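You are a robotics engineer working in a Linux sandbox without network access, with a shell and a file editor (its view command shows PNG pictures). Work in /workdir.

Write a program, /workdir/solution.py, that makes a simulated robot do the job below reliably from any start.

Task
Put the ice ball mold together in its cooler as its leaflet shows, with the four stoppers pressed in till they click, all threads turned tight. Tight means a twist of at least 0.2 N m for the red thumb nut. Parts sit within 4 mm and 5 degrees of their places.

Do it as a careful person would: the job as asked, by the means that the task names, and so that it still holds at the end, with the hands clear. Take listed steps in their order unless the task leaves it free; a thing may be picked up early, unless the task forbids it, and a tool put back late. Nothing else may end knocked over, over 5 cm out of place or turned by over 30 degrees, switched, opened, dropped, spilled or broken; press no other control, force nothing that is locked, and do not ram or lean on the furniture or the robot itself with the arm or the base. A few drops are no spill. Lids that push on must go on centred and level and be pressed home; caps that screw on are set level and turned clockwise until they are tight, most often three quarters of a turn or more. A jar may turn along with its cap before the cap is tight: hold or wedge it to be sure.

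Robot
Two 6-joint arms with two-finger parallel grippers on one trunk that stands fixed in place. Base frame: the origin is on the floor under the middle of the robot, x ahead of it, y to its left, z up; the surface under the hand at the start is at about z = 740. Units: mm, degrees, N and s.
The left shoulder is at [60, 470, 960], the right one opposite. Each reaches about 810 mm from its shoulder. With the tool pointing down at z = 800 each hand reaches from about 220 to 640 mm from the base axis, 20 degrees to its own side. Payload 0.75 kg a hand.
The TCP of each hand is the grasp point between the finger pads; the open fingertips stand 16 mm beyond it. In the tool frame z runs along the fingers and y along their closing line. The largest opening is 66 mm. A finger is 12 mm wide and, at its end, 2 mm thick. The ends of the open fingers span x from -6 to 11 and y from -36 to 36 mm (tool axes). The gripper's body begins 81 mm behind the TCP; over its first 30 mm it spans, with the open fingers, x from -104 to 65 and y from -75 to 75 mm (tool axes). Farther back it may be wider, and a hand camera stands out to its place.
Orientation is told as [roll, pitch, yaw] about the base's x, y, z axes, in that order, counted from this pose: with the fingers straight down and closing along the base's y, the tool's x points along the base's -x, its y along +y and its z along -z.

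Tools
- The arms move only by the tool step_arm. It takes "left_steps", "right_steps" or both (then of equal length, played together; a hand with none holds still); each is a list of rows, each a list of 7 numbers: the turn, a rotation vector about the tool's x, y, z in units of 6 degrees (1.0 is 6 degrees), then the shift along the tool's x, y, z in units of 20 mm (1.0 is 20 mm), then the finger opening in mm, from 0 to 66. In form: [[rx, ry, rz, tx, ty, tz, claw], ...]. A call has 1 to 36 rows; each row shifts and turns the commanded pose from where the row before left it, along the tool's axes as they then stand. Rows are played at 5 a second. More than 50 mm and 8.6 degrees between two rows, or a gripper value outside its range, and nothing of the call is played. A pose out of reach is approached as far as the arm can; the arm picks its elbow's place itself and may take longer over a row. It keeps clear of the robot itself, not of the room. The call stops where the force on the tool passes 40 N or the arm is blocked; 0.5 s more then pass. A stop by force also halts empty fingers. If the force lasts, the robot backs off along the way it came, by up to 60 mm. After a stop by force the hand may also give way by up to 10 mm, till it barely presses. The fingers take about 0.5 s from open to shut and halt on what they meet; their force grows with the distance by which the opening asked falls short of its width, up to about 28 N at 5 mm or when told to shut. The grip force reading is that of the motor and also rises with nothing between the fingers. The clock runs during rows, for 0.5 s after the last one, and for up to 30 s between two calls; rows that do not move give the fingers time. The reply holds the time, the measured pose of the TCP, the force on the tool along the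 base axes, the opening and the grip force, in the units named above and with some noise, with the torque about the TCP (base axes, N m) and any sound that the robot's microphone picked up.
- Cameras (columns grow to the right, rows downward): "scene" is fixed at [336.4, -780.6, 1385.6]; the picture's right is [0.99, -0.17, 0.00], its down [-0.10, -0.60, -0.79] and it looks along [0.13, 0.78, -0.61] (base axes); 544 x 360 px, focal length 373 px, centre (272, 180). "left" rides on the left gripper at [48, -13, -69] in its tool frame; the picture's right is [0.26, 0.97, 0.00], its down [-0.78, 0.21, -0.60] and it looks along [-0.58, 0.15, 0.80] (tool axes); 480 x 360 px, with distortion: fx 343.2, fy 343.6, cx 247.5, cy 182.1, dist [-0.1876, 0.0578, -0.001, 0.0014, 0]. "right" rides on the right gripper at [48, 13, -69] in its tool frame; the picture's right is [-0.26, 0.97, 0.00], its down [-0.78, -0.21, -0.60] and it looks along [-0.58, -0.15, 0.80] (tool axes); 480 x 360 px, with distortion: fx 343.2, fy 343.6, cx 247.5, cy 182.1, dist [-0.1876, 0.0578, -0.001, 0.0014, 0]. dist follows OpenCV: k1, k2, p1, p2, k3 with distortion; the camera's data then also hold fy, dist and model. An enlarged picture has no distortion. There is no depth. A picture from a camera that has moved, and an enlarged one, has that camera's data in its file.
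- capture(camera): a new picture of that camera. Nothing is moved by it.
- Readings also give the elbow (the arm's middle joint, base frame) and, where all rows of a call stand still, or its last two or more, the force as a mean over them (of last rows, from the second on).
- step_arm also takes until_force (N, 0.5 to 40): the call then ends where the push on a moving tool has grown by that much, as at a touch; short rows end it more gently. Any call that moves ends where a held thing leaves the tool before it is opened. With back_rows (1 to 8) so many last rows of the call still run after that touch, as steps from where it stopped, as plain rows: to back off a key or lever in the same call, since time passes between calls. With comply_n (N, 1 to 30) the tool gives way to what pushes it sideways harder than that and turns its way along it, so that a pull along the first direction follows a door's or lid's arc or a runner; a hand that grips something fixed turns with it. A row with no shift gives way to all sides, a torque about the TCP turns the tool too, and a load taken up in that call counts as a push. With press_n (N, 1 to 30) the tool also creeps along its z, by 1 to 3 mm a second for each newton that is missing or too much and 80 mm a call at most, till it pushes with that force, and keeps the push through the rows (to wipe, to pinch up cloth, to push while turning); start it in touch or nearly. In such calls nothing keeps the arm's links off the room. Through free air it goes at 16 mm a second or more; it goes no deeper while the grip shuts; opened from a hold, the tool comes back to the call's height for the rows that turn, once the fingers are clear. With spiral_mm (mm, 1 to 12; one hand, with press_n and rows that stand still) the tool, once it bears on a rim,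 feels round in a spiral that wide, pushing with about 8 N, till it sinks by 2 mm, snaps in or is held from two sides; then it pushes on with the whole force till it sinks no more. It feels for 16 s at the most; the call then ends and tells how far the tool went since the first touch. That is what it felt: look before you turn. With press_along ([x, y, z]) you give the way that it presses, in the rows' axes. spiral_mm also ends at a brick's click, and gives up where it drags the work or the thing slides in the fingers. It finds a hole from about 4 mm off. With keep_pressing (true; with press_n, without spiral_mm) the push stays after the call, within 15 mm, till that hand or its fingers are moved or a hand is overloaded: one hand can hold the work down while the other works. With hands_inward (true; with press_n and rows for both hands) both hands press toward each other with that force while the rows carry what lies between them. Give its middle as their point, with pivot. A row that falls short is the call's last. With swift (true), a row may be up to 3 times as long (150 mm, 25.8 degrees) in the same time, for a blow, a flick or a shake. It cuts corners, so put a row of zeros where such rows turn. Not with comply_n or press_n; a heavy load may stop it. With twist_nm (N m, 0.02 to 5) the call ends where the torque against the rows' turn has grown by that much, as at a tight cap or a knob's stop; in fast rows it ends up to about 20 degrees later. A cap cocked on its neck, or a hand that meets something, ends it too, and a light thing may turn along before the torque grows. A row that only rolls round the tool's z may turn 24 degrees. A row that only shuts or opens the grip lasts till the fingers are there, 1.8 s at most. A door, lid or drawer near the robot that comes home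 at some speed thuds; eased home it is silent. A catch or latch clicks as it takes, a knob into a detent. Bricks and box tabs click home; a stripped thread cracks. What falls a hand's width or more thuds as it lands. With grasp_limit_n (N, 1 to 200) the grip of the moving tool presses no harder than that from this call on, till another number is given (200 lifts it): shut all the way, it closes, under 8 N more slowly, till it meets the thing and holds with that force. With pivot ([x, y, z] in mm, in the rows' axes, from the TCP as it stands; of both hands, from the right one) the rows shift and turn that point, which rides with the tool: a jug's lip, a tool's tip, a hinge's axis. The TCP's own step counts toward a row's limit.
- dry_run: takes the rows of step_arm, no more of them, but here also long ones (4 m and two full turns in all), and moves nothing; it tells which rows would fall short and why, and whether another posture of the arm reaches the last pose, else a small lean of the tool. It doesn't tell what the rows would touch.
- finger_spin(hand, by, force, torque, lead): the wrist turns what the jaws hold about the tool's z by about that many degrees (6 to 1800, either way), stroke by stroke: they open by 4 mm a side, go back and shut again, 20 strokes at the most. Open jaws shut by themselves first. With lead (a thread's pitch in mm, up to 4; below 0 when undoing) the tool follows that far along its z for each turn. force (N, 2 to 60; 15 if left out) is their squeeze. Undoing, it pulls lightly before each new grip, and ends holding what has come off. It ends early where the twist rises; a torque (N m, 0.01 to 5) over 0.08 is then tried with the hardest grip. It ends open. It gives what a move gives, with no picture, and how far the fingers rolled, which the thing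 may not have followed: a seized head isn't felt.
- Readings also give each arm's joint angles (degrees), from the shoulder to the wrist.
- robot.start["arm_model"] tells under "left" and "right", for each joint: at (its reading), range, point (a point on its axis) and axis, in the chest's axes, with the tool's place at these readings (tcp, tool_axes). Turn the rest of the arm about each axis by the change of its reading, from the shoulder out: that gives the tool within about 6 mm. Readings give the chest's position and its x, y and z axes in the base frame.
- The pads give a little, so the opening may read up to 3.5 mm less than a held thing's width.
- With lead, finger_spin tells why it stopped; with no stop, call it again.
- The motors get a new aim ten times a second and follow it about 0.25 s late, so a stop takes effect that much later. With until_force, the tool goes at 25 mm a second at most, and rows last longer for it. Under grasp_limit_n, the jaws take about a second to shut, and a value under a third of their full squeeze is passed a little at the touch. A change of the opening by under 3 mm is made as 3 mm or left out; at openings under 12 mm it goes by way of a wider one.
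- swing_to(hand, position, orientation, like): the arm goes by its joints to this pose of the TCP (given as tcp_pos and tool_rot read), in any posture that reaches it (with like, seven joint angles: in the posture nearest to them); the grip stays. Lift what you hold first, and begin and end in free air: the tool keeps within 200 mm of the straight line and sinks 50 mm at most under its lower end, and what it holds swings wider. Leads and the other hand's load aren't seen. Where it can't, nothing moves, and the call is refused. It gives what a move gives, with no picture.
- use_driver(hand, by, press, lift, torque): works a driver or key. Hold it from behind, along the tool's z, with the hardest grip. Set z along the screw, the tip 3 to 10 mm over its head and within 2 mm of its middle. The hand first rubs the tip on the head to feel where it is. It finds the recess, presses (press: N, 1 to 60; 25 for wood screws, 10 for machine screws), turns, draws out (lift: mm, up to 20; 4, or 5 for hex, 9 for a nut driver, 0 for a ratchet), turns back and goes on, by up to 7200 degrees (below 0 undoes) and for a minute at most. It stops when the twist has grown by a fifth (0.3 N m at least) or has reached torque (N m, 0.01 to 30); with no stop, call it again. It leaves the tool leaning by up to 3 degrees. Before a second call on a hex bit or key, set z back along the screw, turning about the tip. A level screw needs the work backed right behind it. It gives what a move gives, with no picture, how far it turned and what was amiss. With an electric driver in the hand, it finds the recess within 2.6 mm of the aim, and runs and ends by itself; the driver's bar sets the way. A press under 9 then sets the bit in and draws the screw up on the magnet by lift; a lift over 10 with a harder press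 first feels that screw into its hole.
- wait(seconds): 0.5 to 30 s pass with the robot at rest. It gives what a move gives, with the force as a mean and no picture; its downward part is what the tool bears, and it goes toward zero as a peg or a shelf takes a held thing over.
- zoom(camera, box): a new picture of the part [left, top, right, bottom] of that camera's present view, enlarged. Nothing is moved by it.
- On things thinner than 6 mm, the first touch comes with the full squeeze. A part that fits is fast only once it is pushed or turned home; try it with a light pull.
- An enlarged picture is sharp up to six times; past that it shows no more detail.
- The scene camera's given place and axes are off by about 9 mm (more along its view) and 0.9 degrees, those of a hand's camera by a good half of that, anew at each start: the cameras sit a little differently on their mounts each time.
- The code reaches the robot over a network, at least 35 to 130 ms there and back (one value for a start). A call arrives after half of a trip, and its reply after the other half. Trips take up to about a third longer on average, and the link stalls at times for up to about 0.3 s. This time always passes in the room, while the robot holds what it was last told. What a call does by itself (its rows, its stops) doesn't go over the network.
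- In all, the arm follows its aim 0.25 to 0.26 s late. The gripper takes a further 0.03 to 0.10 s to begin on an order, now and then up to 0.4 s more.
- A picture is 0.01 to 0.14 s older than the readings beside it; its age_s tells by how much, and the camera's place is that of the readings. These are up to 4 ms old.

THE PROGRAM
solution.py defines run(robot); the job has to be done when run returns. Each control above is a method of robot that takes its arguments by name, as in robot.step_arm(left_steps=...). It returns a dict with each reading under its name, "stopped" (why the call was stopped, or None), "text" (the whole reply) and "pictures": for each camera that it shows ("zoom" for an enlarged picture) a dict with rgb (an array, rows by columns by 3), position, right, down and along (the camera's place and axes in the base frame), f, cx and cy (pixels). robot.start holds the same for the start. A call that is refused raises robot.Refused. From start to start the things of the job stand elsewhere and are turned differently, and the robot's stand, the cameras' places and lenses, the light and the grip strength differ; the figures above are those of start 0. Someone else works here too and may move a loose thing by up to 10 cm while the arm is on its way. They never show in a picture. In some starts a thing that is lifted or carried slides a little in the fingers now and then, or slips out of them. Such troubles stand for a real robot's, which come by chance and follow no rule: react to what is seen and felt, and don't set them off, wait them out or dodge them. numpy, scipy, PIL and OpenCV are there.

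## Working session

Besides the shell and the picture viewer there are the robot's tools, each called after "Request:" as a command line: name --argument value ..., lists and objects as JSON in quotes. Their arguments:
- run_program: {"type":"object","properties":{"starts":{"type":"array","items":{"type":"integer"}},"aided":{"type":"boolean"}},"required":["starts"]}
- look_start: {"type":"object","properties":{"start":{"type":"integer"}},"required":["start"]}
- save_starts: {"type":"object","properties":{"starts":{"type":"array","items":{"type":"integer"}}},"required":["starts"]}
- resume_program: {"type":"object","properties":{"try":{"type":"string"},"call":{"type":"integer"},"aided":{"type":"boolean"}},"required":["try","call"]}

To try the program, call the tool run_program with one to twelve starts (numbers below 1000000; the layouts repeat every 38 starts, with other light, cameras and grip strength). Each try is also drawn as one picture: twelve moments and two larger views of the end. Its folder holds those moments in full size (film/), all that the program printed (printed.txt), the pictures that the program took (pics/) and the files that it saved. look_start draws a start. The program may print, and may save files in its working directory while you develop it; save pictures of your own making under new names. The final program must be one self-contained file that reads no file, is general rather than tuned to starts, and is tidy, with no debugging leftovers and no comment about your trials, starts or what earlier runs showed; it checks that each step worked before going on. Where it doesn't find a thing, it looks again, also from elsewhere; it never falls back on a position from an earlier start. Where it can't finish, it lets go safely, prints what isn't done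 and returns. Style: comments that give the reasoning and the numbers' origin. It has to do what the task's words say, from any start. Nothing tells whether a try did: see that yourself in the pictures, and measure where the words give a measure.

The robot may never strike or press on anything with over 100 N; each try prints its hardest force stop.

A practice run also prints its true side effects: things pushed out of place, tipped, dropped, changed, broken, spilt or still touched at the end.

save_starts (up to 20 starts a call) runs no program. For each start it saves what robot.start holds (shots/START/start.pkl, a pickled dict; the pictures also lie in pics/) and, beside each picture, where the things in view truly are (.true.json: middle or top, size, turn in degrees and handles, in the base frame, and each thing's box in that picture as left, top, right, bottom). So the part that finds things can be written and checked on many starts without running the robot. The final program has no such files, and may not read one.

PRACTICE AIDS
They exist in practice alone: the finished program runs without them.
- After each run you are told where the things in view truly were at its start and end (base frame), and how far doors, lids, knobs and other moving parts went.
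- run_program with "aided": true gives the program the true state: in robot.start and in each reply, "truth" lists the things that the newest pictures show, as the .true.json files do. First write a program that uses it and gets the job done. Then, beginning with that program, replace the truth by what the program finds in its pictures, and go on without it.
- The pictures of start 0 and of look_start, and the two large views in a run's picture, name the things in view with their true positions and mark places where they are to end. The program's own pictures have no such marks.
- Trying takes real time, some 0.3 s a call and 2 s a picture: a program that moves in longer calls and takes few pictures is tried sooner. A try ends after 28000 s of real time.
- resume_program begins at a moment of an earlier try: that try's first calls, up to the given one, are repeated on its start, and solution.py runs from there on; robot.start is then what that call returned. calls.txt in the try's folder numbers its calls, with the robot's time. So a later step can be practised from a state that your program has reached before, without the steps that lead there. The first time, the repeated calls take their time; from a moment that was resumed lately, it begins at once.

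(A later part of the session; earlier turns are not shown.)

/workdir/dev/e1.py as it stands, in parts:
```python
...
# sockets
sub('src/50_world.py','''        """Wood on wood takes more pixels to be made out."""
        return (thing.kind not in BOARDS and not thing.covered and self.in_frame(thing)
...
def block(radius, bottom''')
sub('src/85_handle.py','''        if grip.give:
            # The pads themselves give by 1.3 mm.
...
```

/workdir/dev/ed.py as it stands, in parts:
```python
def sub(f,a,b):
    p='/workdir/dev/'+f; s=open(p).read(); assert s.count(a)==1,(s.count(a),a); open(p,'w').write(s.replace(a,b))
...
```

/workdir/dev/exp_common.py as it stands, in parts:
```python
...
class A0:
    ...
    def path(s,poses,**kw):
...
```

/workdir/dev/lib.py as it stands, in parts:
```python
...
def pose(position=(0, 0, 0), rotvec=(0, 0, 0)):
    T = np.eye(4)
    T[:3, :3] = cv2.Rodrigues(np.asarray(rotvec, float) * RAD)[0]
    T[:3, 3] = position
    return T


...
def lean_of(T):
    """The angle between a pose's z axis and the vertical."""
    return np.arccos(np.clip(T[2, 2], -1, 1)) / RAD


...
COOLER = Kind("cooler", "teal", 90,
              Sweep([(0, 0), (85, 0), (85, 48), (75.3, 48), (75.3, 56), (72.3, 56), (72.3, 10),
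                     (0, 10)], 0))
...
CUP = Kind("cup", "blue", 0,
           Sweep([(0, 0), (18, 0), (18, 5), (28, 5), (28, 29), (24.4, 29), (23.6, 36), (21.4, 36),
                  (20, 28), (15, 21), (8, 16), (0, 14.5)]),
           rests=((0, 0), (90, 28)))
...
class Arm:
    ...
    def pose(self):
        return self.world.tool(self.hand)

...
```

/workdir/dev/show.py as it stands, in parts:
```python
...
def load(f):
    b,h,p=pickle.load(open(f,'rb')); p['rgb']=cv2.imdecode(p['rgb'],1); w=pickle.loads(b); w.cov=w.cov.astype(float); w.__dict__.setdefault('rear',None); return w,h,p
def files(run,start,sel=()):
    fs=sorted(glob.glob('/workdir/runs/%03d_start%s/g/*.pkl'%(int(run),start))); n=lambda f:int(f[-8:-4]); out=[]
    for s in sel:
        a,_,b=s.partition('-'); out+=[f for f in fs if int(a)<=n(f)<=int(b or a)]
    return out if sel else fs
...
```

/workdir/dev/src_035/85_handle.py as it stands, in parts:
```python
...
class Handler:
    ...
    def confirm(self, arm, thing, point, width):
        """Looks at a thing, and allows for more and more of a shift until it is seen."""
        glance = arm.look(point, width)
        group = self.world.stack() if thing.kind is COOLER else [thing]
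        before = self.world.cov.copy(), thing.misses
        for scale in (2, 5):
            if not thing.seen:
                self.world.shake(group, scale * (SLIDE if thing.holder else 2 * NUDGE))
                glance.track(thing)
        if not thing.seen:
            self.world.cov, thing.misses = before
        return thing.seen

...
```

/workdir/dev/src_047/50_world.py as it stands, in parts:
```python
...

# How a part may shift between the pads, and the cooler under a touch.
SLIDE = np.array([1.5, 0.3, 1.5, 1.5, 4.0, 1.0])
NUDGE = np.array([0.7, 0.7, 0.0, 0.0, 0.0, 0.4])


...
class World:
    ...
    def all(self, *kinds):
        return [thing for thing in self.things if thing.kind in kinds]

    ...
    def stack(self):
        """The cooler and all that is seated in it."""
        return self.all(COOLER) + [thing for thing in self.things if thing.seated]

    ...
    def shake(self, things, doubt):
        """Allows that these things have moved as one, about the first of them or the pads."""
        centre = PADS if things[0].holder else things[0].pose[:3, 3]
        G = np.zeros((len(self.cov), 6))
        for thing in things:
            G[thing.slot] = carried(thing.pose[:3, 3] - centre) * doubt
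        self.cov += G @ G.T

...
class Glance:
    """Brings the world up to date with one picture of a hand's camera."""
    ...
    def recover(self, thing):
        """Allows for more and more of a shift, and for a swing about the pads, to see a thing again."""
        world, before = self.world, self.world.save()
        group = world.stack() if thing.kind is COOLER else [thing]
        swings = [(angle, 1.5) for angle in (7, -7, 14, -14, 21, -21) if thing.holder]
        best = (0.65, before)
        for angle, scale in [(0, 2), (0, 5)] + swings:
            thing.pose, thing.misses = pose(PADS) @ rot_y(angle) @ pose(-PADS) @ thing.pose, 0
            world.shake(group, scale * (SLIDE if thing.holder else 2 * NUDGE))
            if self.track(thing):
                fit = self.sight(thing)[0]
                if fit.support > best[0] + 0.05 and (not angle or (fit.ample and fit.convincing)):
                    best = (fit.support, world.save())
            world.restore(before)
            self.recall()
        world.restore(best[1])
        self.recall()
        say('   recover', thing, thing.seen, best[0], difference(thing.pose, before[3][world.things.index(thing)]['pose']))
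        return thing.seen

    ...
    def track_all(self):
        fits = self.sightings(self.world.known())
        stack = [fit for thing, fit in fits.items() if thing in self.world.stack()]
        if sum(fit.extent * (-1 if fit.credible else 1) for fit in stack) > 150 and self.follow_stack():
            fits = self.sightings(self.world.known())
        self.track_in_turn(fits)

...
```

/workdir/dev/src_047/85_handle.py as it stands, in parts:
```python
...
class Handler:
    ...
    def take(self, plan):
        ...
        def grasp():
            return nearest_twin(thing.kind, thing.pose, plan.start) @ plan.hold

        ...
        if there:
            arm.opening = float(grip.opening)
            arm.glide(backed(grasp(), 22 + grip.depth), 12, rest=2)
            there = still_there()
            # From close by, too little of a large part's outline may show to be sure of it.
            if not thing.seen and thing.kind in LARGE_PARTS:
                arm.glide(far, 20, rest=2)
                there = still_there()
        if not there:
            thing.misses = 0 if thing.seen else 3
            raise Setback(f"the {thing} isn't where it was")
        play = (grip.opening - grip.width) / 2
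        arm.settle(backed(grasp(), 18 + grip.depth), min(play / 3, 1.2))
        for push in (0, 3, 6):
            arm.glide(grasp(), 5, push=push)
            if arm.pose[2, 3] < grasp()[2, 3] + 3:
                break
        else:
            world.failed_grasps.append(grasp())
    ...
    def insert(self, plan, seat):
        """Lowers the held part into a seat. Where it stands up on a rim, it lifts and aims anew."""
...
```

```bash
cd /workdir/dev && cat src/87_fasten.py src/80_plan.py; cat ed.py
```

```text
# ----------------------------------------------------------------------------
# Turning the nuts and pressing the stoppers.
# ----------------------------------------------------------------------------

# A nut sinks by 1 mm a turn. The wrist's own friction reads about 0.05 N m, so a reading of
# 0.3 leaves a margin over the 0.2 N m that the task calls tight.
THREAD_PITCH, TIGHT_READING = 1.0, 0.3

# The middle of the shut fingers' ends, in tool axes.
TIP = np.array([3.85, 0.0, FINGERTIP])


class Fastener:
    """Works on parts that are in their seats, with a hand that stands upright over them."""

    def __init__(self, world, arms, handler):
        self.world, self.arms, self.handler = world, arms, handler

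    @staticmethod
    def over(arm, thing, height, roll, point, lean=0):
        """The tool pose that puts a point of the tool at a height on a part's axis."""
        place = thing.pose[:3, 3] + UP * height
        return tool_pose(place, bearing(arm.hand, place), lean, roll) @ pose(-np.asarray(point))

    def approach(self, seat, opening, height, rolls, point, leans=(0,)):
        """Brings the arm that reaches best over a seat; returns it and its pose for any roll."""
        thing = seat.thing

        def cost(option):
            arm, lean = option
            poses = [self.over(arm, thing, height + up, roll, point, lean)
                     for roll in rolls for up in (0, 15)]
            return (lean / 5) ** 2 + max(map(arm.strain, poses))

        arm, lean = best = min(product(self.arms, leans), key=cost)
        if cost(best) == np.inf:
            raise Setback(f"no hand can stand upright over the {thing}")

        def place(roll=rolls[0]):
            return self.over(arm, thing, height, roll, point, lean)

        self.handler.watch(arm.other)
        arm.opening = float(opening)
        arm.travel(arm.pulled_in(raised(place(), 25)))
        self.height_of(arm, seat)
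        arm.settle(arm.pulled_in(raised(place(), 25)), 3.0)
        return arm, place

    def height_of(self, arm, seat):
        """Measures how far a part still stands above its place."""
        thing = seat.thing
        self.world.jostle()
        self.world.shake([thing], (0.3, 0.3, 1, 0.3, 0.3, 1))
        if not self.handler.compare(arm, thing, seat.pose()[:3, 3]):
            self.handler.confirm(arm, thing)
        say('   height', thing, seat.miss(thing))
        return seat.miss(thing)[1]

    def run_down(self, seat):
        """Spins a nut down its rod in a light grip, to just short of the plate.

        A nut that bore on the plate before the other one is down would tip it. The last joint's
        axis runs near the edge of the pads, where a round thing gets squeezed out. So the nut
        is taken deep, where they are wider, and 1 mm off the axis, which the carrier's play allows.
        """
        opening = GRIPS[NUT].opening
        arm, place = self.approach(seat, opening, 19.5, (-150, 150), (1, 0, 0))
        heights = [seat.miss(seat.thing)[1]]
        arm.glide(raised(place(), -heights[-1]), 5)
        while heights[-1] > 0.6 and not (len(heights) > 3 and heights[-4] - heights[-1] < 0.6):
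            angle = min(300, 360 * (heights[-1] - 0.2) / THREAD_PITCH)
            arm.settle(raised(place(), -heights[-1]), 0.7)
            arm.grip(0, 8)
            arm.roll(angle)
            arm.grip(opening)
            arm.roll(-angle)
            heights.append(self.height_of(arm, seat))
        self.handler.back_off(arm)
        if heights[-1] > 2:
            raise Setback("the thumb nut doesn't run down its rod")

    def wrench(self, seat):
        """One stroke on a nut in the hardest grip; tells whether it was tight from the start.

        On a tight nut the pads slip from flute to flute at about 0.5 N m, which the thread
        bears. A nut that only sticks for a moment doesn't keep the twist up for long.
        """
        rolls, twists = range(-60, 45, 8), []
        arm, place = self.approach(seat, GRIPS[NUT].opening, 19, (rolls[0], rolls[-1]), (2.5, 0, 0))
        arm.glide(place(), 5)
        arm.settle(place(), 0.5)
        arm.grip(0)
        tight = False
        for roll in rolls[1:]:
            arm.glide(place(roll), rest=0, push=2)
            twists.append(arm.twist)
            tight = len(twists) >= 6 and np.median(twists[-6:]) > 0.18 and max(twists[-6:]) > TIGHT_READING
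            if tight:
                break
        say('   wrench', np.array(twists))
        arm.grip(GRIPS[NUT].opening)
        self.handler.back_off(arm)
        return tight and len(twists) == 6

    def tighten(self, seats):
        """Takes the nuts in turn until each holds, since one gets slack as the other draws down."""
        holding = 0
        for seat in seats * 10:
            holding = holding + 1 if self.wrench(seat) else 0
            if holding == len(seats):
                return
        raise Setback("the thumb nuts don't get tight")

    def press(self, seat):
        """Pushes a part home with the shut fingertips, harder and harder until it clicks.

        The hood goes home without a click, so it gets the whole push.
        """
        arm, place = self.approach(seat, 0, seat.kind.shape.height, (0,), TIP, leans=range(0, 21, 5))
        arm.glide(raised(place(), 6), 5)
        arm.settle(raised(place(), 6), 0.8)
        arm.heard.clear()
        # A push fit takes up to 25 N, and about three quarters of the push arrive.
        with suppress(Setback):
            for push in range(6, 55, 6):
                arm.glide(place(), 3, push=push)
                say('   press', push, difference(arm.pose, place())[:3], arm.reply[arm.hand + '_ft_force'])
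                if arm.heard or arm.reply[arm.hand + "_ft_force"][2] > 31:
                    break
        self.handler.back_off(arm)
        arm.grip(WIDE_OPEN)
        # A loose stopper stands 1.3 mm higher than one that is home, and a loose hood 3 mm.
        if self.height_of(arm, seat) > (1.0 if arm.heard or seat.kind is HOOD else 0.55):
            raise Setback(f"the {seat.kind} doesn't go home")


# ----------------------------------------------------------------------------
# Choosing a hand and a grip.
# ----------------------------------------------------------------------------

# The pads close on a point at `height` on the part's axis, `depth` behind the fingertips. The
# part is `width` thick there, and gives by up to `give` under the `force`, of which 200 means
# all there is. The hand may pitch about the closing line by up to `pitch`, and that line lies
# across the part's axis, unless it is turned `endwise` by a right angle or `askew` by a smaller
# one. An unsure grip has a `cost`.
Grip = namedtuple("Grip", "height depth width opening pitch force give endwise askew cost",
                  defaults=(200, 0, 0, 0, 0))
GRIPS = {COOLER: Grip(40, 8, 12.6, 34, 45),     # by a wall
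         PAN: Grip(19, 8, 11.2, 30, 40),        # by its tab
         CARRIER: Grip(26, 8, 13.2, 30, 35),    # by its post
         CUP: Grip(24, 4, 56, 63, 30, 12, 15),
         DOME: Grip(38.5, 4, 16, 28, 35),       # by its neck
         PLATE: Grip(17.5, 7, 11.4, 24, 40),    # by its tab
         NUT: Grip(11, 5, 25.8, 36, 30),
         STOPPER: Grip(18, 4, 16, 24, 180, 200, 5),   # high enough to stay off its socket
         HOOD: Grip(112, 7, 31.4, 50, 35)}      # by its knob
# These serve only to lay a part down in a handier way.
SPARE_GRIPS = {CUP: [Grip(17, 4, 56, 65, 180, 12, 15)],
               DOME: [Grip(11, 4, 56, 65, 180, 12, 15)],
               NUT: [Grip(10.5, 4, 25.8, 36, 180)],
               STOPPER: [Grip(11.5, 3, 23, 32, 5, endwise=angle) for angle in (90, -90)]
               + [Grip(16, 3, 18.4, 26, 180, 200, 5, askew=angle, cost=3) for angle in (22, -22)]
               + [Grip(14.5, 3, 16, 24, 180, 200, 5), Grip(10.5, 3, 16, 23, 180, 200, 5, cost=2)]}
COOLER_WALL = 78.7

# Where both hands reach into the cooler nearly upright, if the table comes that near.
WORKPLACE = np.array([345.0, 20.0])

# The arm takes the thing from the pose `start` to `goal`, with the tool at `hold` in its axes.
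Plan = namedtuple("Plan", "cost arm thing grip hold start goal")


def hold_of(grip, pitch):
    """The tool's pose in a part's axes."""
    return (pose(UP * grip.height) @ rot_x(grip.endwise) @ rot_y(-pitch) @ FINGERS_DOWN
            @ rot_z(grip.askew) @ pose((-PADS[0], 0, grip.depth - FINGERTIP)))


def backed(T, distance):
    return T @ pose((0, 0, -distance))


def crowding(room):
    """The cost of a clearance. As a last resort a fingertip may wedge in where 2 mm are lacking."""
    return 4 / min(room, 20) - 0.2 if room > 0.5 else 10 - 4 * room if room > -2 else np.inf


@lru_cache(maxsize=None)
def holds_of(kind, grip, pitch):
    """The holds with some pitch, each with the cost of how near the part itself comes to the hand."""
    fingers = np.vstack([finger_skin(grip.opening, side, grip.width) for side in (1, -1)])
    skin = np.vstack([fingers[fingers[:, 2] <= FINGERTIP - 25], *HAND_BODY])
    spins = range(0, kind.period, 15) if kind in (CARRIER, HOOD) else (0,)
    holds = [rot_z(spin) @ hold_of(grip, pitch) for spin in spins]
    return [(crowding(kind.shape.distance(apply(hold, skin)).min()), hold) for hold in holds]


def nearest_twin(kind, T, like):
    """Of the poses in which a kind looks as at T, the one that is turned most like another."""
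    R = inv(T) @ like
    yaw = heading((R[0, 0] + R[1, 1], R[1, 0] - R[0, 1]))
    return T @ rot_z(yaw - wrap(yaw, kind.period) if kind.period else yaw)


class Planner:
    """Weighs grips by the strain on the arm and by the room that they leave."""

    def __init__(self, world, arms):
        self.world, self.arms = world, arms

    def cheapest(self, arm, thing, grip, options, limit):
        """Takes (extra cost, tool poses, result) options; returns the best (cost, result)."""
        best = (limit, None)
        rated = [(extra + max(arm.strain(poses[0]), arm.strain(poses[-1])), poses, result)
                 for extra, poses, result in options if extra < limit]
        for cost, poses, result in sorted(rated, key=lambda one: one[0]):
            if cost >= best[0]:
                break
            for T in poses:
                skin = arm.skin(T, (grip.opening, grip.width - grip.give), False)
                room, lowest = self.world.room(skin, (thing,)), skin[skin[:, 2].argmin()]
                cost += np.inf if room < 0.5 and lowest[2] < self.world.ground(lowest) else crowding(room)
                if cost >= best[0]:
                    break
            else:
                best = (cost, result)
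        return best

    @staticmethod
    def twins(kind, T, hold):
        """The poses that look like T and leave the hand above the part, each with a cost.

        Pads that don't close level would first push the part into the table.
        """
        for twin in (T @ rot_z(yaw) for yaw in range(0, 360, kind.period or 15)):
            tool = twin @ hold
            if tool[2, 2] < -0.55:
                yield 30 * tool[2, 1] ** 2, tool, twin

    def best_pick(self, arm, thing, grip, hold, start, limit):
        """A grasp much like one that has failed costs more, so that another gets its turn."""
        options = [(cost + sum(max(6 - norm(difference(T, U)) / 4, 0) for U in self.world.failed_grasps),
                    [T, backed(T, 12), backed(T, 35), raised(T, 22)], twin)
                   for cost, T, twin in self.twins(thing.kind, start, hold)]
        return self.cheapest(arm, thing, grip, options, limit)

    def best_put(self, arm, thing, grip, hold, goals, entry, limit):
        options = [(extra + cost, [T, raised(T, entry + 15)], twin) for extra, goal in goals
                   for cost, T, twin in self.twins(thing.kind, goal, hold)]
        return self.cheapest(arm, thing, grip, options, limit)

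    def transfer(self, thing, grip, goals, entry, best=None):
        """A better Plan, if there is one, that takes a thing to a goal from `entry` mm above it.

        `goals` holds a list of (cost, pose) for each arm.
        """
        for arm in self.arms:
            def slant(pitch):
                leans = (0, 0) if grip.endwise else (lean_of(thing.pose), lean_of(goals[arm][0][1]))
                return sum((abs(pitch) - lean) ** 2 for lean in leans) / 40 ** 2 + grip.cost

            holds = [(slant(pitch) + cost, hold) for pitch in range(-grip.pitch, grip.pitch + 1, 5)
                     if goals[arm] and slant(pitch) < 6.5
                     for cost, hold in holds_of(thing.kind, grip, pitch)]
            for cost, hold in sorted(holds, key=lambda one: one[0]):
                limit = (best.cost if best else 40) - cost
                if limit <= 0:
                    break
                pick_cost, start = self.best_pick(arm, thing, grip, hold, thing.pose, limit)
                put_cost, goal = self.best_put(arm, thing, grip, hold, goals[arm] * (start is not None),
                                               entry, limit - pick_cost)
                if goal is not None:
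                    best = Plan(cost + pick_cost + put_cost, arm, thing, grip, hold, start, goal)
        return best

    def to_seat(self, things, seat):
        """The best Plan that brings one of some things straight to a seat, or None."""
        best, goals = None, dict.fromkeys(self.arms, [(0, raised(seat.pose(), seat.stop / 2))])
        for thing in things:
            best = self.transfer(thing, GRIPS[seat.kind], goals, seat.rims[0], best)
        return best

    def free_spots(self, arm, thing):
        """Up to four handy poses, with costs, for standing a thing clear of the cooler's lane."""
        world, kind, cooler = self.world, thing.kind, self.world.all(COOLER)[0].pose[:3, 3]
        # Small parts get room to lie any way round, and to roll a little.
        outer = kind.radius + (16 if kind in SMALL_PARTS else 3)
        rings = [kind.body.outline(radius)[0][::3] for radius in np.arange(outer, 4, -12)]
        ignored, options, spots = [thing] + world.all(*BOARDS), [], []
        for yaw in (0, 90) if kind.period else (0,):
            half_x, half_y, _ = apply(rot_z(yaw), rings[0]).max(axis=0)
            for x, y in product(np.arange(world.front + max(half_x, 60), world.rear, 10),
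                                np.arange(world.right_end, world.left_end - half_y + 30, 10)):
                point = np.array([x, y, TABLE])
                reach = norm((point - SHOULDER[arm.hand])[:2])
                cost = ((reach - 450) / 90) ** 2 + norm(point - cooler) / 300
                if cost < 5 and abs(y - cooler[1]) > COOLER.radius + half_y + 25:
                    options.append((cost, x, y, yaw))
        for cost, x, y, yaw in sorted(options):
            if len(spots) > 3 and cost + 1.5 > spots[3][0]:
                break
            T = pose((x, y, world.ground((x, y, TABLE))), UP * yaw)
            rivals = [one for one in spots if norm(difference(one[1], T)) < 45]
            bar = min([one[0] for one in rivals], default=np.inf)
            area = apply(T, np.vstack(rings))
            if cost + 1.5 < bar and (world.ground(area) == T[2, 3]).all():
                room = world.room_from_things(area + UP * 6, ignored, world.room(area + UP * 20, ignored))
                if room > 3 and cost + 30 / room < bar:
                    spots = [one for one in spots if norm(difference(one[1], T)) >= 45]
                    spots = sorted(spots + [(cost + 30 / room, T)], key=lambda one: one[0])
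        return spots[:4]

    def resting_poses(self, arm, thing, spots, rest):
        """Poses with costs. A part on its side has to be in reach slantwise from its top."""
        (tilt, height), grip = rest, GRIPS[thing.kind]
        if not tilt:
            return spots
        poses = [(cost, raised(T, height) @ rot_z(way) @ rot_y(tilt) @ pose(-thing.shape.middle))
                 for cost, T in spots for way in range(0, 360, 30)]
        poses = [(cost + 2 * min(self.best_pick(arm, thing, grip, hold_of(grip, pitch), T, 10)[0]
                                 for pitch in (-50, 50)), T) for cost, T in poses]
        return sorted(poses, key=lambda one: one[0])[:4]

    def to_free_spot(self, things):
        """The best Plan that lays one of some things down where it is easy to take, or None."""
        kind, best = things[0].kind, None
        for rest in kind.rests:
            for thing in things:
                goals = {arm: self.resting_poses(arm, thing, self.free_spots(arm, thing), rest)
                         for arm in self.arms}
                for grip in [GRIPS[kind]] + SPARE_GRIPS.get(kind, []):
                    best = self.transfer(thing, grip, goals, 10, best)
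            if best or kind is STOPPER:
                return best
        return None

    def put_aside(self, arm):
        """The best pose in which to lay down what a hand holds: on a free spot, or else where it was."""
        thing, plan = arm.load, arm.plan
        spots = self.free_spots(arm, thing)
        goals = [goal for rest in thing.kind.rests for goal in self.resting_poses(arm, thing, spots, rest)]
        goal = self.best_put(arm, thing, plan.grip, inv(thing.pose), goals, 10, 60)[1]
        return plan.start @ plan.hold @ thing.pose if goal is None else goal

    def awkwardness(self, x, y):
        """A cost for working with the cooler's middle at a point, and the rods side by side along y."""
        def strain(arms, aside, height, leans):
            point = (x, y + aside, TABLE + height)
            return min(arm.strain(tool_pose(point, bearing(arm.hand, point), lean))
                       for arm in arms for lean in leans)

        # The right hand carries the hood above the rods, and the left one brings the nuts.
        # To turn a nut, one of them has to stand upright over it.
        right, left = self.arms
        cost = strain([right], 0, 265, (15, 32))
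        for aside in (ROD_AT[0], -ROD_AT[0]):
            cost += strain([left], aside, 170, (0, 25)) + strain(self.arms, aside, 165, (0,))
        too_near_the_edge = max(self.world.front + COOLER.radius + 10 - x, 0)
        return cost + (too_near_the_edge / 12) ** 2 + (norm(WORKPLACE - (x, y)) / 100) ** 2

    def way_between(self, things):
        """The cost of the best place for the cooler to slide to between some things, and the way."""
        cooler = self.world.all(COOLER)[0]
        points = np.vstack([apply(thing.pose, thing.shape.point[::3]) for thing in things])
        (x0, y0, z), half = cooler.pose[:3, 3], COOLER.radius
        left, spans, best = points[:, 1] > y0, [], (np.inf, 0, y0)
        for x in np.arange(x0, min(self.world.front + half - 25, x0 - 1), -5):
            abreast = abs(points[:, 0] - x) < half + 10
            low = points[abreast & ~left, 1].max(initial=-300) + half
            high = points[abreast & left, 1].min(initial=300) - half
            margin = min(12, (high - low) / 2)
            if margin < 3:
                break
            spans.append((x, low + margin, high - margin))
            for y in np.linspace(*spans[-1][1:], int((high - low - 2 * margin) / 10) + 1):
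                best = min(best, (self.awkwardness(x, y), len(spans), y))
        cost, count, y = best
        square = nearest_twin(COOLER, np.eye(4), cooler.pose)
        return cost, [pose((x, np.clip(y, low, high), z)) @ square for x, low, high in spans[:count]]

    def lane(self):
        """The way for the cooler, and the parts that are worth clearing out of it first."""
        world = self.world
        parts = [thing for thing in world.known() if thing.kind in PARTS[1:]]
        cost, way = self.way_between(world.all(*BOARDS) + parts)
        free_cost, free_way = self.way_between(world.all(*BOARDS))

        def in_the_way(thing):
            outlines = (apply(inv(T) @ thing.pose, thing.shape.point[::3]) for T in free_way)
            return any(COOLER.body.radius_of(points).min() < COOLER.radius + 4 for points in outlines)

        return way, [thing for thing in parts if cost > free_cost + 3 and in_the_way(thing)]

    def slide(self, way):
        """The best Plan that takes the cooler by a wall and along that way, or None."""
        cooler, best = self.world.all(COOLER)[0], None
        spots = [rot_z(wall) @ pose((aside, COOLER_WALL, 0)) @ rot_z(flip)
                 for wall, aside, flip in product(range(0, 360, 90), (0, -40, 40), (0, 180))]
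        options = []
        for spot, pitch in product(spots, range(-45, 46, 5)):
            hold = spot @ hold_of(GRIPS[COOLER], pitch)
            T = cooler.pose @ hold
            # A pull that misses the middle would twist the wall in the fingers.
            lever = T[1, 3] - cooler.pose[1, 3]
            options.append(((pitch / 30) ** 2 + (lever / 45) ** 2,
                            [T, backed(T, 35)] + [U @ hold for U in way[4::8] + way[-1:]], hold))
        for arm in self.arms:
            cost, hold = self.cheapest(arm, cooler, GRIPS[COOLER], options, best.cost if best else 40)
            if hold is not None:
                best = Plan(cost, arm, cooler, GRIPS[COOLER], hold, cooler.pose, way[-1])
        return best


def sub(f,a,b):
    p='/workdir/dev/'+f; s=open(p).read(); assert s.count(a)==1,(s.count(a),a); open(p,'w').write(s.replace(a,b))
def span(f,a,b,new):
    p='/workdir/dev/'+f; s=open(p).read(); i=s.index(a); j=s.index(b,i+1) if b else len(s); open(p,'w').write(s[:i]+new+s[j:])
```

```bash
cd /workdir/dev && cat src/60_arm.py
```

```text
# ----------------------------------------------------------------------------
# Moving. Poses are true ones; the world's model turns them into joint readings.
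# ----------------------------------------------------------------------------

# The soft joints sag by so many degrees for each N m of weight, and friction holds them until
# the aim leads by a dead band that grows with the weight.
SAG = np.array([0, 0.16, 0.12, 0.3, 0.3, 0])
DEAD_BAND = np.array([0.22, 0.2, 0.15, 0.1, 0.12, 0.2])
DEAD_BAND_PER_NM = 0.08

# From the shoulder to the wrist, with the elbow still bent by about 20 degrees.
LONGEST_REACH = 597.0


class Setback(Exception):
    """A step went wrong in a way that a new look and another attempt may mend."""


class DeadEnd(Setback):
    """A setback that another attempt won't mend."""


def read_joints(reply, hand):
    """Joint angles finer than their 0.1 degree readings, by weighing in the TCP's reading."""
    s = -SIDE[hand]
    q = np.delete(reply[hand + "_joint angles"], 2) * (s, 1, 1, s, 1, s)
    turn = Rotation.from_euler("xyz", reply[hand + "_tool_rot"], degrees=True).as_rotvec() / RAD
    T, J = forward(hand, q)
    miss = difference(pose(reply[hand + "_tcp_pos"], turn) @ FINGERS_DOWN, T)
    weighted = J.T / np.repeat([0.1, 0.05], 3) ** 2
    return q + np.linalg.solve(weighted @ J + np.eye(6) / 0.03 ** 2, weighted @ miss)


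def between(A, B, stride):
    """Poses on the straight way from A (left out) to B, at most `stride` mm or 6 degrees apart."""
    step = difference(B, A)
    count = int(max(norm(step[:3]) / stride, norm(step[3:]) / 6)) + 1
    return [nudged(A, step * (k + 1) / count) for k in range(count)]


class Arm:
    """One arm with its gripper and camera."""

    def __init__(self, robot, world, hand):
        self.robot, self.world, self.hand = robot, world, hand
        self.lens = {key: robot.start["pictures"][hand][key] for key in ("f", "cx", "cy", "dist")}
        self.opening, self.bias, self.heard = WIDE_OPEN, np.zeros(6), []
        self.other = self.load = self.plan = None
        self._read(robot.start)
        self._guess_aim()
        self.wanted = self.joints

    @property
    def pose(self):
        return self.world.tool(self.hand)

    @property
    def joints(self):
        return self.world.joints[self.hand]

    @property
    def gap(self):
        return self.world.gap[self.hand]

    @property
    def twist(self):
        """The N m that act against a clockwise turn of the hand."""
        return -forward(self.hand, self.joints)[0][:3, 2] @ self.reply[self.hand + "_ft_torque"]

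    # -- talking to the robot

    def _read(self, reply):
        self.reply = reply
        if reply.get("heard"):
            self.heard.append(reply["heard"])
        for hand in SIDE:
            self.world.note(hand, read_joints(reply, hand))
            self.world.gap[hand] = reply[hand + "_finger_gap"]
        if self.load and self.plan.grip.give:
            # A soft part goes on giving for some seconds. The pads themselves give by 1.3 mm.
            share = np.clip((self.gap + 1.3) / self.plan.grip.width, 0.6, 1)
            self.load.shape = squashed(self.load.kind, round(share, 2))

    def _aim_for(self, q, motion=0.0, push=0.0):
        """The pose to command so that the joints, moving that way, come to rest at q while the
        fingertips push down with so many newtons."""
        T, J = forward(self.hand, q)
        pushing = 1e-3 * push * (carried(FINGERTIP * T[:3, 2]) @ J)[2] / RAD
        torques = weight_torques(q, T, J) + pushing
        friction = (DEAD_BAND + DEAD_BAND_PER_NM * abs(torques)) * np.tanh((motion - SAG * pushing) / 0.1)
        return forward(self.hand, q - SAG * torques + friction + self.bias)[0]

    def _guess_aim(self):
        """Rows count from the commanded pose, which isn't told after the robot has changed it."""
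        self.aim, self.aim_known = self._aim_for(self.joints), False

    def _fix_aim(self, q):
        """Only swing_to sets the commanded pose outright. For use in free air."""
        self.bias = np.zeros(6)
        aim = self._aim_for(q)
        turn = Rotation.from_matrix((aim @ inv(FINGERS_DOWN))[:3, :3]).as_euler("xyz", degrees=True)
        try:
            self._read(self.robot.swing_to(hand=self.hand, position=aim[:3, 3].tolist(),
                                           orientation=turn.tolist(),
                                           like=list(self.reply[self.hand + "_joint angles"])))
            self.aim, self.aim_known = aim, not self.reply["stopped"]
        except self.robot.Refused:
            pass

    def play(self, path, rest=0, push=0.0, **options):
        """Moves through a list of joint readings, then holds still for `rest` rows."""
        rows = []
        for k, (before, q) in enumerate(zip([self.joints] + path, path)):
            aim = self._aim_for(q, q - before, push * (k + 1) / len(path))
            step = difference(aim, self.aim)
            for T in [aim] if norm(step[:3]) < 48 and norm(step[3:]) < 8.4 else between(self.aim, aim, 40):
                row = inv(self.aim) @ T
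                rows.append(np.r_[rotvec_of(row) / 6, row[:3, 3] / 20, self.opening].tolist())
                self.aim, self.wanted = T, q
        self._send(rows + [[0, 0, 0, 0, 0, 0, self.opening]] * rest, **options)
        # The robot also shifts the commanded pose, without a word, when a strained grip opens.
        if path and rest and not push:
            miss = difference(*(forward(self.hand, q)[0] for q in (self.joints - self.bias, path[-1])))
            self.aim_known &= norm(miss[:3]) < 10 and norm(miss[3:]) < 1.4

    def _send(self, rows, **options):
        for first in range(0, len(rows), 36):
            options[self.hand + "_steps"] = rows[first:first + 36]
            try:
                self._read(self.robot.step_arm(**options))
                trouble = self.reply["stopped"]
            except self.robot.Refused as refusal:
                trouble = refusal
            if trouble:
                self._guess_aim()
                raise Setback(f"the {self.hand} arm stopped: {trouble}")

    def roll(self, angle):
        """Turns the last joint alone, by the 24 degrees to the row that it may."""
        count = int(np.ceil(abs(angle) / 24))
        self.aim = self.aim @ rot_z(angle)
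        self._send([[0, 0, angle / count / 6, 0, 0, 0, self.opening]] * count)

    def grip(self, opening, force=200):
        self.opening = float(opening)
        self.play([], rest=3 if force == 200 else 6, grasp_limit_n=force)

    def picture(self, at=None, width=None):
        """A picture without distortion, enlarged to about `width` mm round a point if given."""
        size = np.array([480.0, 360.0])
        low, part = np.zeros(2), 1.0
        if at is not None:
            point = apply(inv(self.world.camera_model(self.hand)[0]), at)
            ray = np.clip(point[:2] / max(point[2], 1), -1, 1)
            k1, k2 = self.lens["dist"][:2]
            pixel = (self.lens["f"] * ray * (1 + k1 * (ray @ ray) + k2 * (ray @ ray) ** 2)
                     + (self.lens["cx"], self.lens["cy"]))
            part = np.clip(self.lens["f"] * width / norm(point) / size[1], 1 / 6, 1)
            low = np.clip(pixel - part * size / 2, 0, (1 - part) * size)
        reply = self.robot.zoom(camera=self.hand, box=np.r_[low, low + part * size].round(1).tolist())
        return reply["pictures"]["zoom"]

    def look(self, at=None, width=None):
        glance = Glance(self.world, self.hand, self.picture(at, width))
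        glance.track_all()
        return glance

    # -- what the arm can do

    def stretch(self, T):
        """The distance from the shoulder to the wrist at a tool pose."""
        return norm(wrist_of(self.hand, T) - self.world.errors[self.hand][0, :3])

    def strain(self, T):
        """A cost that is small well inside the joints' ranges, and infinite outside."""
        stretch = self.stretch(T)
        if stretch > LONGEST_REACH:
            return np.inf
        q = inverse(self.hand, T) - self.world.errors[self.hand][1]
        # With the wrist nearly straight, its two roll joints would whirl.
        if (q < JOINT_LOW + 3).any() or (q > JOINT_HIGH - 3).any() or q[4] < 15 or abs(q[3]) > 85:
            return np.inf
        return (max(stretch - 560, 0) ** 2 / 25 ** 2 + (q[3] / 45) ** 2
                + max(35 - q[4], 0) ** 2 / 12 ** 2 + max(abs(q[5]) - 150, 0) ** 2 / 15 ** 2)

    def pulled_in(self, T):
        """The pose, drawn level toward the shoulder as far as it takes to reach it."""
        inward = pose(-3 * unit(wrist_of(self.hand, T) * (1, 1, 0)))
        for _ in range(100):
            if self.stretch(T) <= LONGEST_REACH:
                break
            T = inward @ T
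        return T

    def skin(self, T, gaps, loaded):
        """Points on the hand, and on its load, at a tool pose and with any of some gaps."""
        skins = [finger_skin(round(max(gaps)), side, round(min(gaps))) for side in (1, -1)]
        skins += HAND_BODY
        if loaded and self.load:
            skins.append(apply(self.load.pose, self.load.shape.point[::7]))
        return apply(T, np.vstack(skins))

    def room(self, T):
        """The clearance of the hand and its load at a tool pose, up to 20 mm."""
        points = self.skin(T, [self.gap] if self.load else [self.gap, self.opening], True)
        return min(self.world.room(points, (self.load,)),
                   self.world.room_from_hand(points, self.other.hand))

    # -- going places

    def glide(self, T, stride=8.0, rest=1, push=0.0):
        """Goes straight to a pose, `stride` mm to the row."""
        self.play([self.world.joints_for(self.hand, U) for U in between(self.pose, T, stride)], rest, push)

    def learn(self, T):
        """Takes what is missing to this pose for lasting: all of a large miss, less of a small one."""
        miss = self.world.joints_for(self.hand, T) - self.joints
        self.bias = np.clip(self.bias + 0.8 * miss - 0.45 * np.clip(miss, -0.3, 0.3), -4, 4)

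    def settle(self, T, within=0.6, point=(0, 0, FINGERTIP), tries=8):
        """Corrects until a point of the tool is that near its place sideways.

        Each move scatters by about half a millimetre, so the last tenths take a few tries.
        """
        if norm(difference(T, self.world.tool_model(self.hand, self.wanted)[0])) > 3:
            self.glide(T, 5)
        bias = self.bias
        for k in range(tries + 1):
            miss = apply(self.pose, point) - apply(T, point)
            miss = max(norm(miss[:2]), abs(miss[2]) / 2.5, norm(difference(self.pose, T)[3:]))
            if miss < within * (1 + k / tries):
                return
            if k < tries:
                self.learn(T)
                self.glide(T, rest=0)
        # Something is in the way, and what was learnt against it would make the arm jump later.
        self.bias = bias
        say('   unsettled', miss)
        if miss > 3 + within:
            raise Setback(f"the {self.hand} hand doesn't get to its place")

    def _way(self, start, goal, height):
        """Joint readings that lead up to a height, across by the joints, and down to the goal."""
        up, down = ([self.world.joints_for(self.hand, self.pulled_in(U))
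                     for U in [T] + between(T, raised(T, max(height - T[2, 3], 0)), 18)]
                    for T in (start, goal))
        swing = down[-1] - up[-1]
        speeds = np.abs([forward(self.hand, q)[1] @ swing for q in (up[-1], down[-1])]).max(axis=0)
        count = int(max(norm(speeds[:3]) / 26, norm(speeds[3:]) / 7)) + 1
        return up[1:] + [up[-1] + swing * k / count for k in range(1, count)] + down[::-1]

    def _best_way(self, goal):
        """The lowest clear way, from which nothing could fall far, and the room it has to spare."""
        start = self.pose
        ends = [(start[:3, 3], self.room(start)), (goal[:3, 3], max(self.room(goal), 2))]
        best = (-np.inf, None)
        for rise in (0, 15, 30, 50, 75, 100, 130, 165, 200, 250):
            path = self._way(start, goal, min(start[2, 3], goal[2, 3]) + rise)
            spare = np.inf
            for q in path:
                T = self.world.tool_model(self.hand, q)[0]
                needed = min([14] + [room - 1 + 0.1 * norm(T[:2, 3] - end[:2]) for end, room in ends])
                spare = min(spare, self.room(T) - needed)
                if spare < best[0]:
                    break
            best = max(best, (spare, path), key=lambda one: one[0])
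            if spare >= 0:
                break
        return best

    def travel(self, goal, ask_for_room=True):
        """Goes to a pose round all that is in the way. If need be, the other hand withdraws first."""
        spare, path = self._best_way(goal)
        if spare < -3 and ask_for_room and not self.other.load:
            self.other.park()
            spare, path = self._best_way(goal)
        if spare < -9:
            raise Setback(f"the {self.hand} arm finds no clear way")
        for k, q in enumerate([] if self.aim_known else path):
            if self.room(self.world.tool_model(self.hand, q)[0]) > 12:
                self.play(path[:k + 1])
                self._fix_aim(q)
                path = path[k:]
                break
        self.play(path, rest=2)
        if not self.aim_known and min(self.room(self.pose), self.room(goal)) > 8:
            self._fix_aim(path[-1])

    def park(self):
        """Waits out of the other arm's way, high over its own end of the table."""
        T = tool_pose((330, 480 * SIDE[self.hand], TABLE + 280), 0)
        if norm(self.pose[:3, 3] - T[:3, 3]) > 60:
            self.travel(T, ask_for_room=False)

    def give_way(self, point):
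        if norm((self.pose[:3, 3] - point)[:2]) < 400:
            self.park()

    def viewpoints(self, target, distance, slant=20, roll=None):
        """Poses, best first, that show a point above the fingers, `slant` degrees from overhead."""
        roll = self.joints[5] if roll is None else roll
        ahead = self.world.mount(self.hand) @ rot_x(14)
        options = []
        for lean, turn in product(range(-30, 51, 10), range(-160, 161, 20)):
            T = tool_pose((0, 0, 0), bearing(self.hand, target), lean, turn)
            T[:3, 3] = target - apply(T @ ahead, UP * distance)
            cost = (self.strain(T) + ((180 - lean_of(T @ ahead) - slant) / 12) ** 2
                    + ((turn - roll) / 60) ** 2)
            options.append((cost, T))
        for cost, T in sorted(options, key=lambda one: one[0]):
            if cost < np.inf and self.room(T) > 18:
                yield T

    def view(self, target, distance, slant=20, roll=None):
        """Brings the camera to bear on a point; tells whether it could."""
        T = next(self.viewpoints(np.asarray(target, float), distance, slant, roll), None)
        if T is not None:
            self.travel(T)
        return T is not None
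```

```bash
cd /workdir/dev && export OMP_NUM_THREADS=1 OPENBLAS_NUM_THREADS=1; python3 - <<'E'
from ed import *
sub('src/50_world.py','''# How a part may shift between the pads, and the cooler under a touch.
SLIDE = np.array([1.5, 0.3, 1.5, 1.5, 4.0, 1.0])
NUDGE = np.array([0.7, 0.7, 0.0, 0.0, 0.0, 0.4])
''','''# How a part may shift between the pads, the cooler under a touch, and a loose part under a knock.
SLIDE = np.array([1.5, 0.3, 1.5, 1.5, 4.0, 1.0])
NUDGE = np.array([0.7, 0.7, 0.0, 0.0, 0.0, 0.4])
KNOCK = np.array([1.4, 1.4, 1.0, 2.0, 2.0, 0.8])
''')
sub('src/50_world.py','''        swings = [(angle, 1.5)''','''        doubt = SLIDE if thing.holder else 2 * NUDGE if thing in world.stack() else KNOCK
        swings = [(angle, 1.5)''')
sub('src/50_world.py','''world.shake(group, scale * (SLIDE if thing.holder else 2 * NUDGE))''','''world.shake(group, scale * doubt)''')
sub('src/85_handle.py','''        if not there:
            thing.misses = 0 if thing.seen else 3
            raise''','''        if not thing.seen:
            world.failed_grasps.append(grasp())
            world.shake([thing], 3 * (NUDGE if thing.kind is COOLER else KNOCK))
            thing.misses = 3
        if not there:
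            raise''')
E
sh build.sh xc.py; cat > /tmp/t.py <<'E'
import sys; sys.path.insert(0,'/workdir/dev')
from show import *
for f in files(47,327,['157','161']):
    w,h,p=load(f); g=Glance(w,h,p); g.track_all()
    for t in w.all(CUP):
        print(t.pose[:3,3].round(1), round(lean_of(t.pose)), t.seen, t.misses, np.sqrt(np.diag(w.cov)[t.slot]).round(2))
        if abs(t.pose[1,3]-320)<10:
            print(g.recover(t), t.pose[:3,3], lean_of(t.pose))
E
python3 /tmp/t.py; cat xc.py
```

```text
[435.1 185.9 748.2] 0 False 0 [ 0.51  0.6   0.27  0.26  0.27 11.83]
[435.4 387.6 747.8] 0 True 0 [0.57 0.63 0.33 0.26 0.25 9.77]
[435.1 253.1 748. ] 0 False 0 [ 0.53  0.6   0.3   0.27  0.27 11.36]
[434.5 320.4 755.5] 12 False 3 [ 0.8   0.94  1.11  1.25  2.64 11.85]
False [434.47 320.44 755.54] 11.746751524513934
[435.1 185.9 748.2] 0 False 0 [ 0.51  0.59  0.27  0.26  0.27 11.83]
[435.5 387.7 747.9] 0 True 0 [0.56 0.62 0.32 0.23 0.23 6.06]
[435.1 253.2 748.1] 0 False 0 [ 0.52  0.58  0.3   0.26  0.27 10.68]
[435.  320.8 754.8] 12 False 1 [ 0.69  0.81  1.01  1.    2.45 11.33]
False [435.   320.83 754.78] 11.588616079322364
class Stop(Exception): pass
def checkpoint(job,k,name=''):
    os.makedirs('ck',exist_ok=True); pickle.dump((job,k),open('ck/%04d.pkl'%REC.n,'wb')); say('== checkpoint',REC.n,k,name)
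def revive(f):
    job,k=pickle.load(open(f,'rb'))
    for a in job.arms: a.robot=REC
    if job.seats:
        new=leaflet(job.seats[0].thing)
        for a,b in zip(new,job.seats): a.thing=b.thing
        job.seats=new
    return job,k
def run(robot):
    global REC
    REC=Rec(robot); k=0; t0=time.time()
    if robot.start['t']>1:
        f=open('/workdir/dev/resume.txt').read().strip(); job,k=revive(f); REC.n=int(f[-8:-4])
    else: job=Job(REC)
    try:
        for i,(name,action,subject) in enumerate(job.steps()):
            if i>=k:
                checkpoint(job,i,name)
                if i>=LAST: raise Stop()
                job.attempt(action,subject); after(job,i)
        print('DONE')
        for a in job.arms: a.park()
    except (Stop,Setback) as e: print(repr(e),name)
    except Exception: say(traceback.format_exc()); print('CRASH',name)
    say('cpu',time.process_time(),'real',time.time()-t0); dump(job.world)
def after(job,i): pass
LAST=99
```

```bash
cd /workdir/dev && sed -n '/^class Sighting/,/^def likely_places/p' src/40_view.py; sed -n 1,147p src/35_kinds.py | grep -n -A8 "^CUP"
```

```text
class Sighting:
    """A solid's pose before the camera, found by laying its edges on those of the picture.

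    `spread` is the covariance of the guess, and `others` are the solids that may hide this
    one. Afterwards `share` is how much of the outline is in view and `extent` the same in
    pixels, `support` how much of that lies on edges, `fill` how much of it has the colour
    inside, and `information` the inverse covariance that the picture alone gives to `step`,
    the way from the guess to `pose`.
    """

    def __init__(self, view, shape, colour, guess, spread, others=(), within=np.inf,
                 first_reach=12):
        self.view, self.shape, self.colour, self.others = view, shape, colour, others
        self.pose, self.step, self.information = guess, np.zeros(6), np.zeros((6, 6))
        self.extent = self.share = self.support = self.fill = self.surprise = 0.0
        self.searched = False
        if not self._choose_edges():
            return
        pixels, normals, J = self._lay_out()
        reach = 3 * np.sqrt(np.mean(np.sum(J @ spread * J, axis=1)))
        scale = view.f / norm(apply(guess, shape.middle))
        if reach > max(6, 3 * scale):
            self.searched = True
            middle = np.repeat([apply(guess, shape.point[self.index].mean(axis=0))], 2, axis=0)
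            M = self._jacobian(middle, np.eye(2))
            gain = spread @ M.T @ np.linalg.inv(M @ spread @ M.T + np.eye(2))
            self.step = gain @ view.best_shift(pixels[self.outline], normals[self.outline],
                                               colour, min(reach, 90, within * scale))
            reach = 2 * np.sqrt(np.mean(np.sum(J @ (spread - gain @ M @ spread) * J, axis=1)))
        # The models are true to about 0.25 mm, and an edge is found to about 0.6 pixels.
        self.blur = max(0.6, 0.25 * scale)
        stiffness = np.linalg.inv(spread)
        reach = np.clip(reach, 5 * self.blur, max(first_reach, 15 * self.blur))
        for reach in np.geomspace(reach, 3 * self.blur, 2 + int(reach / self.blur / 7)):
            self.pose = nudged(guess, self.step)
            if norm(difference(self.pose, self.chosen_at)) > 3 and not self._choose_edges():
                return
            self._improve(stiffness, reach)
        self.pose = nudged(guess, self.step)
        self.surprise = self.step @ stiffness @ self.step
        self._judge()

    def _choose_edges(self):
        """Spreads points over the edges that are in view; tells whether there are enough."""
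        view, shape, T = self.view, self.shape, self.pose
        eye = inv(T)[:3, 3]
        index, outline = shape.facing(eye)
        points = apply(T, shape.point[index])
        sideways = norm(np.cross(shape.direction[index], unit(shape.point[index] - eye)), axis=1)
        run = np.cumsum(shape.length[index] * sideways * view.f / norm(points, axis=1))
        shown = view.sample(view.clear, view.project(points)) * (points[:, 2] > 20) > 0
        spacing = max(2.5, np.diff(run, prepend=0)[shown].sum() / 250, run[-1] / 800)
        keep = np.flatnonzero(np.diff(run // spacing, prepend=0))
        keep = keep[~shape.hides(shape.point[index[keep]] + 0.5 * shape.outward[index[keep]], eye)]
        whole = outline[keep].sum()
        keep = keep[shown[keep]]
        for other, back in self.others:
            if len(keep):
                keep = keep[~other.hides(apply(back, points[keep] - 2 * unit(points[keep])), back[:3, 3])]
        self.index, self.outline, self.spacing, self.chosen_at = index[keep], outline[keep], spacing, T
        self.share = self.outline.sum() / whole if self.outline.sum() >= 10 else 0.0
        self.extent = self.share * whole * spacing
        return self.share > 0

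    def _jacobian(self, points, normals):
        """How far each point's picture moves along its normal for a step of the pose."""
        slant = -np.sum(normals * points[:, :2], axis=1) / points[:, 2]
        shift = self.view.f / points[:, 2:] * np.column_stack([normals, slant])
        return np.hstack([shift, np.cross(points - self.pose[:3, 3], shift) * RAD])

    def _lay_out(self):
        points = apply(self.pose, self.shape.point[self.index])
        pixels = self.view.project(points)
        along, out = (self.view.project(points + 0.1 * way[self.index] @ self.pose[:3, :3].T) - pixels
                      for way in (self.shape.direction, self.shape.outward))
        normals = unit(along)[:, ::-1] * (1, -1)
        normals[np.sum(normals * out, axis=1) < 0] *= -1
        return pixels, normals, self._jacobian(points, normals)

    def _improve(self, stiffness, reach):
        """Least squares in which each point's pull is shared out among the edges near it."""
        pixels, normals, J = self._lay_out()
        offsets, weights = self.view.edges_across(pixels, normals, reach)
        if reach > 4 * self.blur:
            inside = pixels[:, None] + (offsets[..., None] - 2.5) * normals[:, None]
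            coloured = self.view.sample(self.view.colours[self.colour], inside)
            weights *= np.where(self.outline[:, None], 0.3 + 0.7 * coloured, 0.4)
        else:
            # Where the model's edges run close together, a picture's edge is the nearer one's.
            apart = pixels - pixels[:, None]
            across = np.einsum("ijk,ik->ij", apart, normals)
            beside = ((np.square(apart).sum(axis=2) - across ** 2 < (0.7 * self.spacing) ** 2)
                      & (abs(normals @ normals.T) > 0.9))
            for side in (1, -1):
                nearest = np.where(beside & (side * across > 0.8), side * across, 99).min(axis=1)
                weights *= ramp(nearest[:, None] / 2 - side * offsets, -0.3, 0.3)
        offsets += (J @ self.step)[:, None]
        for width in np.geomspace(reach / 2, max(reach / 5, self.blur), 6):
            miss = offsets - (J @ self.step)[:, None]
            pull = weights * np.exp(-0.5 * (miss / width) ** 2)
            # Neighbouring points err together, so about four of them count as one.
            pull /= (pull.sum(axis=1, keepdims=True) + 0.1) * 4 * width * self.blur
            self.information = J.T @ (J * pull.sum(axis=1, keepdims=True))
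            self.step = self.step + np.linalg.solve(
                self.information + stiffness, J.T @ (pull * miss).sum(axis=1) - stiffness @ self.step)

    def _judge(self):
        view = self.view
        pixels, normals, _ = self._lay_out()
        offsets, weights = view.edges_across(pixels, normals, 3 * self.blur)
        self.match = (weights * np.exp(-0.5 * (offsets / (1.5 * self.blur)) ** 2)).max(axis=1)
        # An outline that has the thing itself behind it may not show at all.
        eye = inv(self.pose)[:3, 3]
        beside = (self.shape.point + self.shape.outward)[self.index]
        backed = self.shape.hides(beside + 200 * unit(beside - eye), eye)
        counts = self.outline * np.where(backed, 0.1, 1)
        self.support = np.average(self.match, weights=counts)
        inside = pixels - (2 + self.blur) * normals
        self.fill = np.average(view.sample(view.colours[self.colour], inside), weights=counts)

    @property
    def ample(self):
        return self.share > 0.35 or self.extent > 500

    @property
    def credible(self):
        """Good enough for a thing that is known to be about there."""
        if self.searched:
            return self.ample and self.support > 0.6 and self.fill > 0.3 and self.surprise < 25
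        return ((self.share > 0.08 or self.extent > 120) and self.surprise < 25
                and self.support > (0.5 if self.fill > 0.3 else 0.6))

    @property
    def convincing(self):
        """Good enough for a thing that may as well be elsewhere."""
        return self.support + self.fill / 2 > 1.05 and self.fill > 0.35 and self.surprise < 25

    def merit(self):
        """How much edge and colour this pose explains, to compare it with others of the same solid."""
        if not self.share:
            return -np.inf
        view = self.view
        corners = view.project(apply(self.pose, self.shape.point[::7]))
        low, high = corners.min(axis=0), corners.max(axis=0)
        pixels = low + (high - low) * (np.mgrid[:24, :24].reshape(2, -1).T + 0.5) / 24
        far = 2000 * np.column_stack([(pixels - view.centre) / view.f, np.ones(len(pixels))])
        back = inv(self.pose)
        pixels = pixels[self.shape.hides(apply(back, far), back[:3, 3])]
        area = np.sum((2 * view.sample(view.colours[self.colour], pixels) - 1)
                      * view.sample(view.clear, pixels)) * np.prod(high - low) / 24 ** 2
        return np.sum(self.match - 0.4) * self.spacing + 8 * np.sqrt(max(area, 0))


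51:CUP = Kind("cup", "blue", 0,
52-           Sweep([(0, 0), (18, 0), (18, 5), (28, 5), (28, 29), (24.4, 29), (23.6, 36), (21.4, 36),
53-                  (20, 28), (15, 21), (8, 16), (0, 14.5)]),
54-           rests=((0, 0), (90, 28)))
55-DOME = Kind("dome", "white", 0,
56-            Sweep([(0, 0), (28, 0), (28, 18.3), (26, 23), (23.4, 28), (18.8, 31), (8, 31), (8, 44),
57-                   (7, 45), (5, 45), (4.1, 44), (4.1, 30)]),
58-            rests=((0, 0), (90, 28)))
59-PLATE = Kind("clamp plate", "black", 180,
```

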